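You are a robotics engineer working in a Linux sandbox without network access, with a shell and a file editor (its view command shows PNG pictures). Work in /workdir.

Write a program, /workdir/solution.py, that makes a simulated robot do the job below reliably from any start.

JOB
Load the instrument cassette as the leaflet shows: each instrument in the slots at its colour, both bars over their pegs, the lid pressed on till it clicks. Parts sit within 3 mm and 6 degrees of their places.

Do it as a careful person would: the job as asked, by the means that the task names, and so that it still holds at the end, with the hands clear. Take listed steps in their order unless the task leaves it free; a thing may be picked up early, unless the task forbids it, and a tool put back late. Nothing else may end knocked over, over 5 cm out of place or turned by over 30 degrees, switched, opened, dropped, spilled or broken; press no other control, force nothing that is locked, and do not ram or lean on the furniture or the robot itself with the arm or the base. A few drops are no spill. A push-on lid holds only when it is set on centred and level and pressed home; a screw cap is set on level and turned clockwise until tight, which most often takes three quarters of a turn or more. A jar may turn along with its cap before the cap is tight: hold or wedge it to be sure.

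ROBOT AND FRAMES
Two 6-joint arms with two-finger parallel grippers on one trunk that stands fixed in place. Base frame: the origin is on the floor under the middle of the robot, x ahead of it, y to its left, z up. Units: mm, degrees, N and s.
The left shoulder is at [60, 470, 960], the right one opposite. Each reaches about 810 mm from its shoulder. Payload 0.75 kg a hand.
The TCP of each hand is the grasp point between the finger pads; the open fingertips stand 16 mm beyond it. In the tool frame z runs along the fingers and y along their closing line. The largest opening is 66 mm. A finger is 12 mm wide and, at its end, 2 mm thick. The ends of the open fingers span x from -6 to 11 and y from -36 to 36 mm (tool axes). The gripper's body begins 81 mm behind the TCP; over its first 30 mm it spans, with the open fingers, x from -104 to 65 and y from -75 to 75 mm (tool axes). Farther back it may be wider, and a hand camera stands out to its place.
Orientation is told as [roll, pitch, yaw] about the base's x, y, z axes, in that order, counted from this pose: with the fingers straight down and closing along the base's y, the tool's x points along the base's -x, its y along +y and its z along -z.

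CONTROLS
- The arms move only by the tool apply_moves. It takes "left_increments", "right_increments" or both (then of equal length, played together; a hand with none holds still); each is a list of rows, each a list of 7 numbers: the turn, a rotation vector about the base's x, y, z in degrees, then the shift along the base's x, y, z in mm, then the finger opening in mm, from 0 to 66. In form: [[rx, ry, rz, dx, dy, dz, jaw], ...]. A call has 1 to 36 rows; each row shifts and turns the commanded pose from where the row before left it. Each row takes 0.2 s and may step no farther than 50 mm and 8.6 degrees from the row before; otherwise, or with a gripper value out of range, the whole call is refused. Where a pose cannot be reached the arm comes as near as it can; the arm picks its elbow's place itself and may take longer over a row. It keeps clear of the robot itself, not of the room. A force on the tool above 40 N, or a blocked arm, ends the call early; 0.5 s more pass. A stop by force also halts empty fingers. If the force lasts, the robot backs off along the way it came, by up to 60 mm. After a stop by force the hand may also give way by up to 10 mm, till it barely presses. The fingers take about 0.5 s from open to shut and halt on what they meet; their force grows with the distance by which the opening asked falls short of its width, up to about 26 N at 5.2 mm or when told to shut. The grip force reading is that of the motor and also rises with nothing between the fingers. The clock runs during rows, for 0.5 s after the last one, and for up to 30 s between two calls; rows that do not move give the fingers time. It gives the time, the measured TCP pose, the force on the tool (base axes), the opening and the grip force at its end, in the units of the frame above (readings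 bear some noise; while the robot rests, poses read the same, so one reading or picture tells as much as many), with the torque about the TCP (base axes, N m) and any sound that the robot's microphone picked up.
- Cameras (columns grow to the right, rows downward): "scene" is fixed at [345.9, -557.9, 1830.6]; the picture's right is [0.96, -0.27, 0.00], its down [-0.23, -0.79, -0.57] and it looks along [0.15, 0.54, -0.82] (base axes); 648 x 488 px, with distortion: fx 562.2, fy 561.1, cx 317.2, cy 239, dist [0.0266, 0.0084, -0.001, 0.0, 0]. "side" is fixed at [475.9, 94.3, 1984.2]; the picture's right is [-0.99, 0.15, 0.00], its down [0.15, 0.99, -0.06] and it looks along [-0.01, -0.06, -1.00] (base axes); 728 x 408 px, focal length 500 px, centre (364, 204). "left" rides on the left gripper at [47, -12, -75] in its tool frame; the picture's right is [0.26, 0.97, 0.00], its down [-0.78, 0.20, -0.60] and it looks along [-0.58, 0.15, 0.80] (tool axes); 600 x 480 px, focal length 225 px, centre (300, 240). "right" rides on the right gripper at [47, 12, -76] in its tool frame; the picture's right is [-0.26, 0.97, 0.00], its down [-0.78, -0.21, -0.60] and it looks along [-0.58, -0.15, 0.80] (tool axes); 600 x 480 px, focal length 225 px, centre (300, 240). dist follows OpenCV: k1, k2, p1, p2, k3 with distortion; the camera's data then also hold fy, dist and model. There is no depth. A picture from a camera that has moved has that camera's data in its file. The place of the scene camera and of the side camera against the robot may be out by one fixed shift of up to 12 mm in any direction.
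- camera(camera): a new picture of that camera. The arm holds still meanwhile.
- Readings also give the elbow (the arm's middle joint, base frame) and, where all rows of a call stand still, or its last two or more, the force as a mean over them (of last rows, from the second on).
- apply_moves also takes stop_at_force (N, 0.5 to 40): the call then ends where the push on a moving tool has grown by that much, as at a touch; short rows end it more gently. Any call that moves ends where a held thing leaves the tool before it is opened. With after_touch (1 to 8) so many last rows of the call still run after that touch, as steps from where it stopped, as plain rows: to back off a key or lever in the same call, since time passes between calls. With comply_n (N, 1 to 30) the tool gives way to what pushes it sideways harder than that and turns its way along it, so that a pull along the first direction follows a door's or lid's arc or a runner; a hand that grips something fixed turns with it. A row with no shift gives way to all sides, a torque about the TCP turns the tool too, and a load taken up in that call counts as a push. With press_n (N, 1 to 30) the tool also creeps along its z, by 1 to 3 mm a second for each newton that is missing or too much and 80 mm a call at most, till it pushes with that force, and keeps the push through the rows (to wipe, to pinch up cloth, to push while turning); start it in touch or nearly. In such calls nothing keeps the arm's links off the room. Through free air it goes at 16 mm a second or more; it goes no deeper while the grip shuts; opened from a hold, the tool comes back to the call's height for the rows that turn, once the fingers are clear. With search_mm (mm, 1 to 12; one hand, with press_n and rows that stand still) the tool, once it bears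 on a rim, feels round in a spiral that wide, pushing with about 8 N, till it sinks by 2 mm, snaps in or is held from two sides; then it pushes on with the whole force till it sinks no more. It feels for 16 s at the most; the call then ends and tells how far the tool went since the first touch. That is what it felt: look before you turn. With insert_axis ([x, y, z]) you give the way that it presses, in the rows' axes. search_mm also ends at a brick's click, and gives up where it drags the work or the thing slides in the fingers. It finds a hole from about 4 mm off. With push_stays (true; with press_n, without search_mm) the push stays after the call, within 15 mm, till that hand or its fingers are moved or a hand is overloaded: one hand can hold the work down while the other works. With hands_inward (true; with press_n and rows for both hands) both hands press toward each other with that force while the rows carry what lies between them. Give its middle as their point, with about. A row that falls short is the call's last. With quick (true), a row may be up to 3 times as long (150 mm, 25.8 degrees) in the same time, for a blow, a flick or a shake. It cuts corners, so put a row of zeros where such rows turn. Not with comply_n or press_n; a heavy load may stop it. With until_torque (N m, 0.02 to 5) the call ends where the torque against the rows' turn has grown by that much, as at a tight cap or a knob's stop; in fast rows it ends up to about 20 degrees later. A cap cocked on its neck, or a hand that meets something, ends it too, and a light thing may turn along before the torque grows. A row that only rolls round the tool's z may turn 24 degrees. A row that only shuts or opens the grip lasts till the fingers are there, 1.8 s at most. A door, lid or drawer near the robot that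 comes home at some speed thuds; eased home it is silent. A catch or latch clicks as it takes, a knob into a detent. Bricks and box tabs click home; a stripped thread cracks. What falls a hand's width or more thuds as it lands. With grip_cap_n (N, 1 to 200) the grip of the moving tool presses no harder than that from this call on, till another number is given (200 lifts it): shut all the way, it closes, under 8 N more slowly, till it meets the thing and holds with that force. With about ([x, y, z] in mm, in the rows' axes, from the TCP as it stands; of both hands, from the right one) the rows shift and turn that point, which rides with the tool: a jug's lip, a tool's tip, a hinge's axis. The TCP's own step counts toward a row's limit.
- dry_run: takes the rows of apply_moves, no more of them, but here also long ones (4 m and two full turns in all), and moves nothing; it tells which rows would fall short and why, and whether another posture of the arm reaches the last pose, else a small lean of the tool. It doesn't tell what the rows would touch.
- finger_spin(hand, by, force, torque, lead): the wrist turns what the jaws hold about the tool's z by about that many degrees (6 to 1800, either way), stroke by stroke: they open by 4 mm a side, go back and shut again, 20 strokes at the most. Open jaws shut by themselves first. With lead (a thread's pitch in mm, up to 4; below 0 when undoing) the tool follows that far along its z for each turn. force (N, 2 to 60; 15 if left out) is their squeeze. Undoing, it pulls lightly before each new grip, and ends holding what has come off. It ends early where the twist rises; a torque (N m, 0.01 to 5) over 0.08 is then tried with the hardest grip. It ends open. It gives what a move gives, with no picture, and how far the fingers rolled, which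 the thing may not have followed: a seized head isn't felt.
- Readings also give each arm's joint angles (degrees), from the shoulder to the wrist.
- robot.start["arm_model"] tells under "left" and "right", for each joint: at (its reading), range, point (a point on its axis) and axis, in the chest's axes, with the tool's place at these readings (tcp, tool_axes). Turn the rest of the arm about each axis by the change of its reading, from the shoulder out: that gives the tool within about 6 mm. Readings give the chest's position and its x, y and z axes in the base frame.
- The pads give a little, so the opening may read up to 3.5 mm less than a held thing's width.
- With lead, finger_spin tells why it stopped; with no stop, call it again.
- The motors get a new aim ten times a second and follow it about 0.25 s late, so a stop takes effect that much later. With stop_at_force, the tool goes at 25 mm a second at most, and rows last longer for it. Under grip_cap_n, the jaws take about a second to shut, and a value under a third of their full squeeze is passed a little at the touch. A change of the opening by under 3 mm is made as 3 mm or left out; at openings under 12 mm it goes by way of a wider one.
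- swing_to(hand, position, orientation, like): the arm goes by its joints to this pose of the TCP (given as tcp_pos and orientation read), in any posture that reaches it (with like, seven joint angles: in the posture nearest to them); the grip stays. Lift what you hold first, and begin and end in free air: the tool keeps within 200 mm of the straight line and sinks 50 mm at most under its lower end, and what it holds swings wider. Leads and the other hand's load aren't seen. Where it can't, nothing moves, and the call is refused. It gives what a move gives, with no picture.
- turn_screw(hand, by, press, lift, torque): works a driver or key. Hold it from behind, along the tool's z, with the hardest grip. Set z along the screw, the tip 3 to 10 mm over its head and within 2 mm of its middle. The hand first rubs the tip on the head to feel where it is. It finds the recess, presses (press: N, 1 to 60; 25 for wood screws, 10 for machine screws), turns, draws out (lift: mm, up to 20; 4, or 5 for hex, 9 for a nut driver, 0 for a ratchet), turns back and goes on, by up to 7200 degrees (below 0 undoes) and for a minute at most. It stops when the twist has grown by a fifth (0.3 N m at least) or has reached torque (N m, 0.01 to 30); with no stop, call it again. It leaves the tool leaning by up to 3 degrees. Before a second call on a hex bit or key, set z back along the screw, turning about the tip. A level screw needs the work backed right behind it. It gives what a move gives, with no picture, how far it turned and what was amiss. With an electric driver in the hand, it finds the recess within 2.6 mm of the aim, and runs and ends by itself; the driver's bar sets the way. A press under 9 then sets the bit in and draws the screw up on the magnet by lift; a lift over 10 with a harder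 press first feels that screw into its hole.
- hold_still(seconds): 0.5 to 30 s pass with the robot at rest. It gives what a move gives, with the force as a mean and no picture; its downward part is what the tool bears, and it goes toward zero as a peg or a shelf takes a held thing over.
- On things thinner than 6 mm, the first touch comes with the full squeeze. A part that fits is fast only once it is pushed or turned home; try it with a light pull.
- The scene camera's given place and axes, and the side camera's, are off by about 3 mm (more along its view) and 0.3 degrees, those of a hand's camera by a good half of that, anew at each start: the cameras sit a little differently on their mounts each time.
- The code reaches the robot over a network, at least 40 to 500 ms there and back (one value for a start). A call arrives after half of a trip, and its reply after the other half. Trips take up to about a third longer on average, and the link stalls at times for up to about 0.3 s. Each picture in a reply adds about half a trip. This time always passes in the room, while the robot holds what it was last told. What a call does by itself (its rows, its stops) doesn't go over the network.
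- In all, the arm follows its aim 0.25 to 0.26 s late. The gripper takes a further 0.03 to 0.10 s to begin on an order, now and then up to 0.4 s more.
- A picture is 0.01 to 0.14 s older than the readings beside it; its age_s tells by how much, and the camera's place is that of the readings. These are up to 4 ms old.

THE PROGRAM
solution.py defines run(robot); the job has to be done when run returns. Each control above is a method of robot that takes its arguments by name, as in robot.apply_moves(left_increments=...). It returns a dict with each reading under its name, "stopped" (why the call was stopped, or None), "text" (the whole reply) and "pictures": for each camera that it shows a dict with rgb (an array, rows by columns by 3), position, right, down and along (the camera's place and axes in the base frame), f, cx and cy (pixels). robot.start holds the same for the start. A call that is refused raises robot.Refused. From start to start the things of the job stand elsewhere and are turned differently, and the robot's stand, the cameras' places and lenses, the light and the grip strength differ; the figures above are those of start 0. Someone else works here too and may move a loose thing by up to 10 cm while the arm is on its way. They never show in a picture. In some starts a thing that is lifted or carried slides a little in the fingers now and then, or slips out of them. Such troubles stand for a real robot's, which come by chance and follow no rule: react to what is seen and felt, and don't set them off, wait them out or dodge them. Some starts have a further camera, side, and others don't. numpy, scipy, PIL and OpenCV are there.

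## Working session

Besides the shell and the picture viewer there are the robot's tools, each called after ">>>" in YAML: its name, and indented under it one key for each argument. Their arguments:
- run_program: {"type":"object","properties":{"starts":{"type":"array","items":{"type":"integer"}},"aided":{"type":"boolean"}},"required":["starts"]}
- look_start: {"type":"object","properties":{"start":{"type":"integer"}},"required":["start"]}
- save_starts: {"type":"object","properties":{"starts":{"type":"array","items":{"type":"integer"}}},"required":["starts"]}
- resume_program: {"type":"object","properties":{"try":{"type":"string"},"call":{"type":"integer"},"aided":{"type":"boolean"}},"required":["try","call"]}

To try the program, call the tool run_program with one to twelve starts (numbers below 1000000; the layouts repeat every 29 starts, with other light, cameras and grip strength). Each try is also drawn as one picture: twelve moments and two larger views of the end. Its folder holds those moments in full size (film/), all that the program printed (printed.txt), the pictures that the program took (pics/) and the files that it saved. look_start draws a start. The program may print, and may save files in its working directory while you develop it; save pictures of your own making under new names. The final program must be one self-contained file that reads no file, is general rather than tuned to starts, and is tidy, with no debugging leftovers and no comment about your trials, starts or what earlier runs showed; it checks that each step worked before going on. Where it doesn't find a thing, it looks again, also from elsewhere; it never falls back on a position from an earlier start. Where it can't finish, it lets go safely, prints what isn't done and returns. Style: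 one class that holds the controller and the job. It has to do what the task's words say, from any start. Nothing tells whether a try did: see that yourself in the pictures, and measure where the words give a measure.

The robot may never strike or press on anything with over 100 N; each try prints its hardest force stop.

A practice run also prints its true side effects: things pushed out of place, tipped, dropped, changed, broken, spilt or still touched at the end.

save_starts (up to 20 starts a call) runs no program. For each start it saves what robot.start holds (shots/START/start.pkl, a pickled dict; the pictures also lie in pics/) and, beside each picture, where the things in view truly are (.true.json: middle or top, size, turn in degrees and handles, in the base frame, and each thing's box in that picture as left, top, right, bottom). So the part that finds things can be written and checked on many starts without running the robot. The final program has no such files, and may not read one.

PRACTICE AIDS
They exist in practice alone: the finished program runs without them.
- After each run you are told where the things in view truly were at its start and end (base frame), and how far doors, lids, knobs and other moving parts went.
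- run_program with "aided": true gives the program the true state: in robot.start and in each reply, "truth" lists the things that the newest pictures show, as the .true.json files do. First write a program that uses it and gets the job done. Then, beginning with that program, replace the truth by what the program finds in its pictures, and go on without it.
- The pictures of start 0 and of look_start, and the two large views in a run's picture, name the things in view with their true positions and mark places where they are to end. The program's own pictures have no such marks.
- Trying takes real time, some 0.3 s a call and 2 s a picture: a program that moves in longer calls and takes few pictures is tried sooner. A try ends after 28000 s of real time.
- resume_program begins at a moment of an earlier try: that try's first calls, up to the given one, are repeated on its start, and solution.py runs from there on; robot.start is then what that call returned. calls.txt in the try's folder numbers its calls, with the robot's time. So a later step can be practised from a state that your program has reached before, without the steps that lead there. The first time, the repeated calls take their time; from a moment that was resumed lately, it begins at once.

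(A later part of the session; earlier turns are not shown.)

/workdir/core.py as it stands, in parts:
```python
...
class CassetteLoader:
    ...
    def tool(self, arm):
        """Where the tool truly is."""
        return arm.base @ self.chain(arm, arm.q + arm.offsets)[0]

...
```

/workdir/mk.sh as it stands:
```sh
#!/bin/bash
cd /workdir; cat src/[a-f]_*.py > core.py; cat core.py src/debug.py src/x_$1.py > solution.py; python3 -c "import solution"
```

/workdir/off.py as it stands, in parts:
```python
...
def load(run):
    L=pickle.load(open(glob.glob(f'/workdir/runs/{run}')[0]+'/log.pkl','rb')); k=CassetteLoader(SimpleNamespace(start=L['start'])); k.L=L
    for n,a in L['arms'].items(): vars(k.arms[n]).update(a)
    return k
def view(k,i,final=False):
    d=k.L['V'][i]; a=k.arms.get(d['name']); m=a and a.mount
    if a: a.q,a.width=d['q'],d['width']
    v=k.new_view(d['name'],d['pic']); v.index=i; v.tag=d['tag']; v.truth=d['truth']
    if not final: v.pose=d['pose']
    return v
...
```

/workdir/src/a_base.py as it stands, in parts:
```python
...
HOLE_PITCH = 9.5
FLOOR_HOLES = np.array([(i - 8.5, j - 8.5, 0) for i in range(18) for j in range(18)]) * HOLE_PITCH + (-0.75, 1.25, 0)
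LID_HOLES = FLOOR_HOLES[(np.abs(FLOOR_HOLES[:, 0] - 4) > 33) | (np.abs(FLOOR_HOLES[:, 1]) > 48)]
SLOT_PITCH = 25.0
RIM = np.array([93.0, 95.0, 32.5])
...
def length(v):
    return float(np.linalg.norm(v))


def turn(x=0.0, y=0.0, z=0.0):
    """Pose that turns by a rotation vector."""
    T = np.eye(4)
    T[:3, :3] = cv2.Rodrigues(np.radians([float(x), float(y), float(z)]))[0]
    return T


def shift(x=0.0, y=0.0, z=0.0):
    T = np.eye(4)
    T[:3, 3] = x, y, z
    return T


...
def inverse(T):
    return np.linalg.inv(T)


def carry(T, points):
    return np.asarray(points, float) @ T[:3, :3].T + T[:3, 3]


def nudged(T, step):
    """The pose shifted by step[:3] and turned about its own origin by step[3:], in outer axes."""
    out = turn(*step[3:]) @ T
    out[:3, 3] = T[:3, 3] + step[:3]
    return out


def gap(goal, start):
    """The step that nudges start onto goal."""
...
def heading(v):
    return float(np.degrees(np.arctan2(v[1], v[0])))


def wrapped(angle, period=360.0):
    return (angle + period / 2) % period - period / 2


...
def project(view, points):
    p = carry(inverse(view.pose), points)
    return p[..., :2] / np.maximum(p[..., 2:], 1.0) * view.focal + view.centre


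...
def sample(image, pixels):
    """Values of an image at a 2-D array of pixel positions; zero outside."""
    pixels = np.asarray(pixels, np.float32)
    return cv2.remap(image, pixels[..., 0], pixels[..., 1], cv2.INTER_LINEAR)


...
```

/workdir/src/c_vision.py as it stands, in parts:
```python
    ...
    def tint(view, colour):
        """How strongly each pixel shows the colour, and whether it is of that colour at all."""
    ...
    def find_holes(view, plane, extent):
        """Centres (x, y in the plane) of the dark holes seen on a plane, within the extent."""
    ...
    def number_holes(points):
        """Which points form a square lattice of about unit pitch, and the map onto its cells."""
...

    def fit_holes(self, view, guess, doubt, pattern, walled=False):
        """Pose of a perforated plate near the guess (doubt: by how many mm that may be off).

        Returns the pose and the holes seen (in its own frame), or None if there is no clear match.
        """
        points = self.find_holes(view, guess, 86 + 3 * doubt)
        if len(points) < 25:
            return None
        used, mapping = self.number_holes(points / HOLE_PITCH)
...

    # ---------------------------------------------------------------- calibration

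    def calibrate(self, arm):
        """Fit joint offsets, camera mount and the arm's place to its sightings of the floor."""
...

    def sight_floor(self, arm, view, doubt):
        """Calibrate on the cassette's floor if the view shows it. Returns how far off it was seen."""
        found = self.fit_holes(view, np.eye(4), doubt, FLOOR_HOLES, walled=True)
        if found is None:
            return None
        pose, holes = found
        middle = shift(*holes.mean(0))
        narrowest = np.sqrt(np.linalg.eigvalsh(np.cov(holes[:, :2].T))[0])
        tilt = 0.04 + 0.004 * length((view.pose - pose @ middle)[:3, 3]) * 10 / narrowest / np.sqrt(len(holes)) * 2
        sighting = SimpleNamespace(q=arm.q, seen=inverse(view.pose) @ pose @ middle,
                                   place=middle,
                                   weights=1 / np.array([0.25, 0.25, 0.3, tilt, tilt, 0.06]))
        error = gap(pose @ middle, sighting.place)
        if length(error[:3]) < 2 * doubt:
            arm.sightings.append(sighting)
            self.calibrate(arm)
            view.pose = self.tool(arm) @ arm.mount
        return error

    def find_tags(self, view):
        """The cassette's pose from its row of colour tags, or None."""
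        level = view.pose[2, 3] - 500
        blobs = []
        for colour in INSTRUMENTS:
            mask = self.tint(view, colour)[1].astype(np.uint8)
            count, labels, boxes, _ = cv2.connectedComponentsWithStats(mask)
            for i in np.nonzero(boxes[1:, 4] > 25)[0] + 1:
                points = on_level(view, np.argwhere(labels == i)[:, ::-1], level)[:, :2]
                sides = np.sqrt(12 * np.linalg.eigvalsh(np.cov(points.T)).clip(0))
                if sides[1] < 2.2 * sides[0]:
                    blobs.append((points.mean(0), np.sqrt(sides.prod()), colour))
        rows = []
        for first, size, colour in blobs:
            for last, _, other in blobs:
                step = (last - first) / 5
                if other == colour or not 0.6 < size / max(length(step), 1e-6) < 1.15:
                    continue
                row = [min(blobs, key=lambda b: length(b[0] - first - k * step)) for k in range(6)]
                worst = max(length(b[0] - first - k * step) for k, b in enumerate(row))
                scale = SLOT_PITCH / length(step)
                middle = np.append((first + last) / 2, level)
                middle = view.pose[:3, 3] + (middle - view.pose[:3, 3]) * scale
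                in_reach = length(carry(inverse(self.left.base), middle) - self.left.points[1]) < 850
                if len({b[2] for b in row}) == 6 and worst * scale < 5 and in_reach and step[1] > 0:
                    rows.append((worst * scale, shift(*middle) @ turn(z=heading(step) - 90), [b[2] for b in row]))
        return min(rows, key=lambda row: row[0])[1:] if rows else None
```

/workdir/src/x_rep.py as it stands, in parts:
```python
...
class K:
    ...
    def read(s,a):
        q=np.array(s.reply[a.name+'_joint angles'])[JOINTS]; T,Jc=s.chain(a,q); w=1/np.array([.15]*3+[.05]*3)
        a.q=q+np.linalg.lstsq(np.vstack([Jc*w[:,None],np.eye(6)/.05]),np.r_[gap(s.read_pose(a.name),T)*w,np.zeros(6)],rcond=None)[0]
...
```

```bash
cd /workdir && python3 - <<'E'
s=open('src/c_vision.py').read()
a=s.index('    def fit_holes('); b=s.index('    # ---------------------------------------------------------------- calibration')
s=s[:a]+'''    def fit_holes(self, view, guess, doubt, pattern, marks, walled=False):
        """Pose of a perforated plate near the guess (doubt: by how many mm that is likely off).

        The lattice repeats, so each step of it is scored by the holes that are and aren't seen and by
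        the marks (colour: points on the plate). Returns score, pose and the holes seen, or None.
        """
        extent = 125
        points = self.find_holes(view, guess, extent)
        used, mapping = self.number_holes(points / HOLE_PITCH) if len(points) >= 25 else (np.zeros(1), None)
        if used.sum() < 25:
            return None
        cells = np.round(cv2.perspectiveTransform(points[None, used] / HOLE_PITCH, mapping)[0])
        pixels = project(view, carry(guess, np.pad(points[used], ((0, 0), (0, 1)))))

        def adjusted(pose, holes, seen, **options):
            fit = least_squares(lambda step: (project(view, carry(nudged(pose, step), holes)) - seen).ravel(),
                                np.zeros(6), **options)
            return nudged(pose, fit.x), np.linalg.norm(fit.fun.reshape(-1, 2), axis=1)

        holes = np.pad((cells - mapping[:2, 2] / mapping[2, 2]) * HOLE_PITCH, ((0, 0), (0, 1)))
        lattice = adjusted(guess @ turn(z=-heading(mapping[:, 0])), holes, pixels, method="lm")[0]
        steps = np.mgrid[-12:13, -12:13, 0:1].reshape(3, -1).T[:, None] * HOLE_PITCH
        steps = steps + wrapped(holes[0] - pattern[0], HOLE_PITCH)
        eye = (inverse(lattice) @ view.pose)[:3, 3] - steps

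        def showing(spots):
            at = project(view, carry(lattice, spots + steps))
            visible = (sample(view.free, at) > 0.5) & np.all(np.abs(spots + steps) < extent - 4, -1)
            if walled:
                rim = spots + (eye - spots) * (RIM[2] - spots[:, 2:]) / (eye - spots)[..., 2:]
                visible &= np.all(np.abs(rim[..., :2]) < RIM[:2] - 6.5, -1)
            return at, visible

        distances, match = cKDTree(holes).query(pattern + steps, distance_upper_bound=1)
        visible, marked, matched = showing(pattern)[1], 0, 0
        for colour, spots in marks.items():
            at, shown = showing(spots)
            marked, matched = marked + shown.sum(1), matched + np.sum(shown * sample(self.tint(view, colour)[1], at), 1)
        away = project(view, carry(lattice, steps[:, 0])) - project(view, guess[:3, 3])
        away = np.linalg.norm(away / view.focal, axis=1) * length((view.pose - guess)[:3, 3])
        scores = (np.sum(visible * (1.5 * (distances < 1) - 0.5), 1) + 2.5 * matched - marked
                  - np.minimum(2 * (away / doubt) ** 2, 14 + away / 10))
        second, best = np.argsort(scores)[-2:]
        seen = distances[best] < 1
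        self.last_holes = round(scores[best] - scores[second]), int(seen.sum()), int(visible[best].sum()), int(matched[best]), int(marked[best])
        if scores[best] < scores[second] + 4 or seen.sum() < 25 or matched[best] < 0.4 * marked[best] - 2:
            return None
        pose, errors = adjusted(lattice @ shift(*steps[best, 0]), pattern[seen], pixels[match[best, seen]],
                                loss="cauchy", f_scale=0.2)
        good = errors < 0.7
        return (scores[best], pose, pattern[seen][good]) if good.sum() >= max(25, 0.7 * seen.sum()) else None

'''+s[b:]
a=s.index('    def sight_floor('); b=s.index('    def find_tags(')
s=s[:a]+'''    def sight_floor(self, arm, view):
        """If the view shows the cassette's floor, calibrate on it, or note that the cassette has moved."""
        loaded = [part.colour for part in self.parts if part.done]
        marks = {colour: np.array([(x, y, SLOT_Z) for x in (-46, -20, -7, 7, 20, 46)] if colour in loaded else
                                  [(x, y + side, 0) for x in (-9, 0, 9) for side in (-5.5, 5.5)])
                 for colour, y in self.slots.items()}
        novice = len(arm.sightings) < 4
        found = self.fit_holes(view, self.cassette, 15 if novice else 3, FLOOR_HOLES, marks, walled=True)
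        if found is None:
            return False
        _, pose, holes = found
        middle = shift(*holes.mean(0))
        error = gap(pose @ middle, self.cassette @ middle)
        self.last_floor = error
        if not novice and max(length(error[:2]), 2.5 * abs(error[5])) > 4:
            for part in self.parts:
                if part.done:
                    part.pose = pose @ inverse(self.cassette) @ part.pose
            self.cassette = pose
            return True
        narrowest = np.sqrt(np.linalg.eigvalsh(np.cov(holes[:, :2].T))[0])
        tilt = 0.04 + 0.08 * length((view.pose - pose @ middle)[:3, 3]) / narrowest / np.sqrt(len(holes))
        arm.sightings.append(SimpleNamespace(
            q=arm.q, seen=inverse(view.pose) @ pose @ middle, place=self.cassette @ middle,
            weights=1 / np.array([0.25, 0.25, 0.3, tilt, tilt, 0.06])))
        self.calibrate(arm)
        view.pose = self.tool(arm) @ arm.mount
        return True

'''+s[b:]
open('src/c_vision.py','w').write(s)
s=open('src/a_base.py').read()
s=s.replace("SLOT_PITCH = 25.0","SLOT_PITCH, SLOT_Z = 25.0, 13.0")
open('src/a_base.py','w').write(s)
E
./mk.sh data; cat > t5.py <<'E'
from off import *
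import time
for r in sys.argv[1:]:
    k=load(r); print(r); T0={t['name']:t for t in k.L['V'][0]['truth']}['instrument cassette']; k.slots={c:(i-2.5)*25 for i,c in enumerate('orange purple yellow green red blue'.split())}
    for n in k.arms:
        a=k.arms[n]; a.sightings=[]; a.offsets=np.zeros(6); a.mount=a.given_mount; a.base=inverse(shift(*T0['centre'][:2],913.5)@turn(z=T0['yaw']+90))
    for i,d in enumerate(k.L['V']):
        a=k.arms[d['name']]; k.last_holes=k.last_floor=None
        v=view(k,i,True); t=time.time(); e=k.sight_floor(a,v); t=time.time()-t
        print(i,d['name'][0],e,k.last_holes,k.last_floor,gap(a.mount,a.given_mount)[:3],gap(k.cassette,np.eye(4))[[0,1,5]],round(t,2))
E
python3 t5.py 011_start24 011_start17 011_start2
```

```text
011_start24
0 l True (52, 173, 324, 36, 36) [ 9.01  0.87  0.21 -0.02 -1.59  2.35] [ 0.02 -0.01 -0.02] [0. 0. 0.] 0.13
1 l True (45, 200, 324, 36, 36) [-0.35 -4.1   0.09 -0.08  0.25 -0.16] [ 0.24  0.15 -0.63] [0. 0. 0.] 0.13
2 l True (46, 154, 285, 36, 36) [ 1.37  0.37  0.56 -0.2  -0.15 -0.31] [ 0.48 -2.29 -2.27] [0. 0. 0.] 0.13
3 l True (47, 173, 268, 30, 30) [ 0.42  0.81 -0.05 -0.01  0.03 -0.17] [ 1.92 -2.04 -4.68] [0. 0. 0.] 0.14
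4 l True (62, 198, 275, 29, 30) [ 0.11  0.09  0.22  0.08 -0.01  0.09] [ 1.6  -2.07 -4.27] [0. 0. 0.] 0.14
5 l True (51, 181, 269, 23, 23) [-0.08  0.01 -0.05  0.01 -0.01 -0.01] [ 1.75 -2.13 -4.27] [0. 0. 0.] 0.14
6 l True (15, 47, 69, 0, 0) [ 0.51 -0.21  1.04  0.1  -0.01 -0.03] [ 1.94 -2.08 -3.97] [0. 0. 0.] 0.14
7 l True (34, 47, 111, 20, 20) [-0.26  0.26 -0.19  0.1  -0.01  0.03] [ 2.06 -2.07 -4.45] [0. 0. 0.] 0.14
8 l True (32, 37, 91, 19, 19) [ 0.16  0.39  0.27  0.14 -0.02  0.05] [ 2.37 -1.92 -4.58] [0. 0. 0.] 0.15
9 l True (31, 125, 201, 21, 22) [  6.78 -56.78  -0.04   0.07  -0.05  -2.31] [ 2.37 -1.92 -4.58] [  5.84 -55.9   -2.31] 0.1
10 l True (47, 172, 268, 21, 22) [-0.07 -0.06 -0.05  0.01 -0.   -0.03] [ 2.05 -2.05 -4.21] [  5.84 -55.9   -2.31] 0.17
11 l True (61, 188, 310, 36, 36) [-0.07  0.29  0.07  0.1  -0.01  0.1 ] [ 1.76 -2.22 -4.23] [  5.84 -55.9   -2.31] 0.18
12 l False None None [ 1.76 -2.22 -4.23] [  5.84 -55.9   -2.31] 0.02
13 l False None None [ 1.76 -2.22 -4.23] [  5.84 -55.9   -2.31] 0.02
14 l True (17, 66, 93, 2, 2) [ 0.12 -0.58  0.23 -0.03 -0.   -0.01] [ 1.76 -2.01 -4.43] [  5.84 -55.9   -2.31] 0.17
15 l True (60, 161, 263, 33, 33) [-0.07  0.13  0.02  0.07  0.02  0.03] [ 1.74 -2.08 -4.5 ] [  5.84 -55.9   -2.31] 0.18
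16 r True (57, 239, 324, 36, 36) [-6.55 -4.17 -3.25 -0.66  0.88  2.28] [-0. -0.  0.] [  5.84 -55.9   -2.31] 0.11
17 r True (54, 221, 312, 36, 36) [ 1.48 -0.25  0.05  0.01  0.08 -0.01] [-0.06 -0.16 -0.07] [  5.84 -55.9   -2.31] 0.12
18 r True (38, 153, 224, 33, 33) [ 0.29  0.13  0.15  0.01 -0.12 -0.05] [ 0.58 -0.43  0.02] [  5.84 -55.9   -2.31] 0.13
19 r True (21, 88, 110, 16, 17) [-0.42 -0.23  0.39  0.09 -0.01 -0.07] [-0.18 -0.08 -0.03] [  5.84 -55.9   -2.31] 0.13
20 r False (0, 5, 12, 1, 1) None [-0.18 -0.08 -0.03] [  5.84 -55.9   -2.31] 0.08
011_start17
0 l True (60, 229, 324, 36, 36) [-5.33  7.97 -4.23  1.51  1.59 -2.53] [-0.02  0.01  0.01] [0. 0. 0.] 0.13
1 l True (58, 237, 321, 36, 36) [ 0.4   2.83  0.05  0.07 -0.33 -0.03] [ 0.03 -0.28 -0.02] [0. 0. 0.] 0.12
2 l True (48, 179, 278, 36, 36) [-0.85 -0.6   0.03  0.21  0.14  0.04] [1.01 1.17 0.57] [0. 0. 0.] 0.14
3 l True (47, 186, 273, 31, 31) [ 0.18 -0.9   0.28 -0.01 -0.03  0.01] [-0.41  0.79  1.6 ] [0. 0. 0.] 0.14
4 l True (64, 200, 284, 32, 32) [-0.79 -0.47 -0.09 -0.16 -0.1  -0.03] [-0.04  0.15  0.81] [0. 0. 0.] 0.14
5 l True (48, 193, 271, 22, 22) [-0.31 -0.1  -0.2   0.01  0.02 -0.04] [0.18 0.34 0.14] [0. 0. 0.] 0.14
6 l True (13, 50, 65, 0, 0) [-1.23  1.36 -1.72  0.18  0.05  0.05] [-0.35  0.57 -0.31] [0. 0. 0.] 0.15
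7 l True (39, 75, 134, 27, 27) [-0.76 -0.25 -0.19 -0.03  0.05 -0.02] [-0.32  0.7  -0.27] [0. 0. 0.] 0.15
8 l True (32, 48, 97, 20, 21) [-0.13  0.04 -0.09 -0.01 -0.05 -0.01] [-0.26  0.63 -0.22] [0. 0. 0.] 0.15
9 l True (37, 149, 207, 10, 10) [ 0.14 -0.27  0.16 -0.08  0.03 -0.01] [-0.55  0.59 -0.31] [0. 0. 0.] 0.17
10 l True (72, 234, 316, 36, 36) [ 0.07  0.33 -0.03 -0.04  0.06 -0.01] [-0.35  0.85 -0.06] [0. 0. 0.] 0.17
11 l True (61, 232, 318, 36, 36) [ 0.1  -0.54 -0.12 -0.37  0.15 -0.21] [0.57 0.95 0.59] [0. 0. 0.] 0.18
12 l False None None [0.57 0.95 0.59] [0. 0. 0.] 0.02
13 l False None None [0.57 0.95 0.59] [0. 0. 0.] 0.02
14 l True (26, 51, 78, 11, 12) [-0.23 -0.34 -0.22 -0.11 -0.01  0.02] [0.3  0.8  0.65] [0. 0. 0.] 0.17
15 l False None None [0.3  0.8  0.65] [0. 0. 0.] 0.02
16 l True (24, 135, 221, 28, 29) [-6.83  2.19 -0.31 -0.2   0.08  1.2 ] [0.3  0.8  0.65] [-7.18  1.87  1.2 ] 0.11
17 r True (23, 146, 189, 24, 24) [-1.08 13.73 21.67  4.02  0.5  -0.37] [ 0.03 -0.01  0.01] [-7.18  1.87  1.2 ] 0.12
18 r True (47, 199, 272, 32, 32) [ 0.94 -0.28 -0.26 -0.11 -0.02 -0.01] [-0.05 -0.03  0.04] [-7.18  1.87  1.2 ] 0.13
19 r False None None [-0.05 -0.03  0.04] [-7.18  1.87  1.2 ] 0.02
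20 r False None None [-0.05 -0.03  0.04] [-7.18  1.87  1.2 ] 0.02
011_start2
0 l True (57, 231, 324, 36, 36) [-4.9  -1.66 -2.49 -1.16  1.63  2.14] [-0.02  0.01 -0.01] [0. 0. 0.] 0.13
1 l True (58, 235, 323, 36, 36) [ 0.09 -0.44 -0.08 -0.06  0.1  -0.  ] [-0.04  0.09 -0.01] [0. 0. 0.] 0.13
2 l True (48, 176, 277, 36, 36) [ 0.25  1.64  0.05 -0.05 -0.01  0.02] [-1.78 -1.19 -0.6 ] [0. 0. 0.] 0.13
3 l True (46, 181, 272, 32, 33) [-0.03  0.21 -0.27  0.07 -0.03  0.09] [-1.29 -1.07 -0.06] [0. 0. 0.] 0.13
4 l True (65, 193, 283, 31, 32) [ 0.61 -0.36  0.22  0.03 -0.01  0.07] [-2.22 -0.67  0.75] [0. 0. 0.] 0.16
5 l True (52, 190, 272, 23, 24) [ 0.18  0.24 -0.13 -0.01 -0.    0.02] [-2.04 -0.66  0.92] [0. 0. 0.] 0.14
6 l True (18, 47, 59, 0, 0) [ 0.47 -0.35  0.91 -0.03  0.03 -0.03] [-1.64 -0.74  0.6 ] [0. 0. 0.] 0.13
7 l True (36, 52, 116, 23, 25) [ 0.06  0.29  0.01 -0.02  0.02  0.04] [-1.58 -0.79  0.58] [0. 0. 0.] 0.15
8 l True (30, 44, 88, 18, 20) [-0.28  0.15  0.07 -0.01 -0.01  0.  ] [-1.53 -0.75  0.62] [0. 0. 0.] 0.15
9 l True (35, 144, 208, 12, 12) [ 0.32 -0.14 -0.09  0.05 -0.04 -0.02] [-1.57 -0.66  0.43] [0. 0. 0.] 0.16
10 l True (72, 231, 317, 36, 36) [ 0.11 -0.11  0.12  0.01 -0.02 -0.03] [-1.64 -0.76  0.52] [0. 0. 0.] 0.19
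11 l True (62, 229, 319, 36, 36) [-0.67  0.09  0.03  0.1  -0.02  0.07] [-2.07 -1.04  0.26] [0. 0. 0.] 0.18
12 l True (36, 56, 130, 15, 16) [ 0.88 -0.74  0.36 -0.07 -0.    0.08] [-1.88 -0.88  0.5 ] [0. 0. 0.] 0.19
13 l False None None [-1.88 -0.88  0.5 ] [0. 0. 0.] 0.02
14 l True (34, 59, 129, 15, 15) [ 0.01  0.27  0.19  0.05 -0.02 -0.01] [-1.9  -0.87  0.61] [0. 0. 0.] 0.19
15 l True (19, 26, 54, 3, 3) [ 0.16 -0.08 -0.02 -0.11 -0.19  0.18] [-1.79 -1.09 -0.07] [0. 0. 0.] 0.19
16 l True (52, 133, 226, 33, 33) [-0.24  0.07  0.01 -0.   -0.01 -0.04] [-1.71 -1.19 -0.12] [0. 0. 0.] 0.2
17 r True (48, 185, 264, 33, 33) [  5.75  -5.57 -15.    -2.17  -0.58  -1.4 ] [-0.02  0.   -0.02] [0. 0. 0.] 0.12
18 r True (54, 220, 309, 36, 36) [-2.95 -0.1   0.31  0.18 -0.01  0.1 ] [ 0.2  -0.14  0.04] [0. 0. 0.] 0.12
19 r True (37, 121, 216, 24, 24) [ 3.45  3.85  3.16  0.48 -0.25  0.05] [ 0.89  2.52 -2.46] [0. 0. 0.] 0.13
20 r False (5, 25, 29, 3, 3) None [ 0.89  2.52 -2.46] [0. 0. 0.] 0.09
21 r False None None [ 0.89  2.52 -2.46] [0. 0. 0.] 0.02
```

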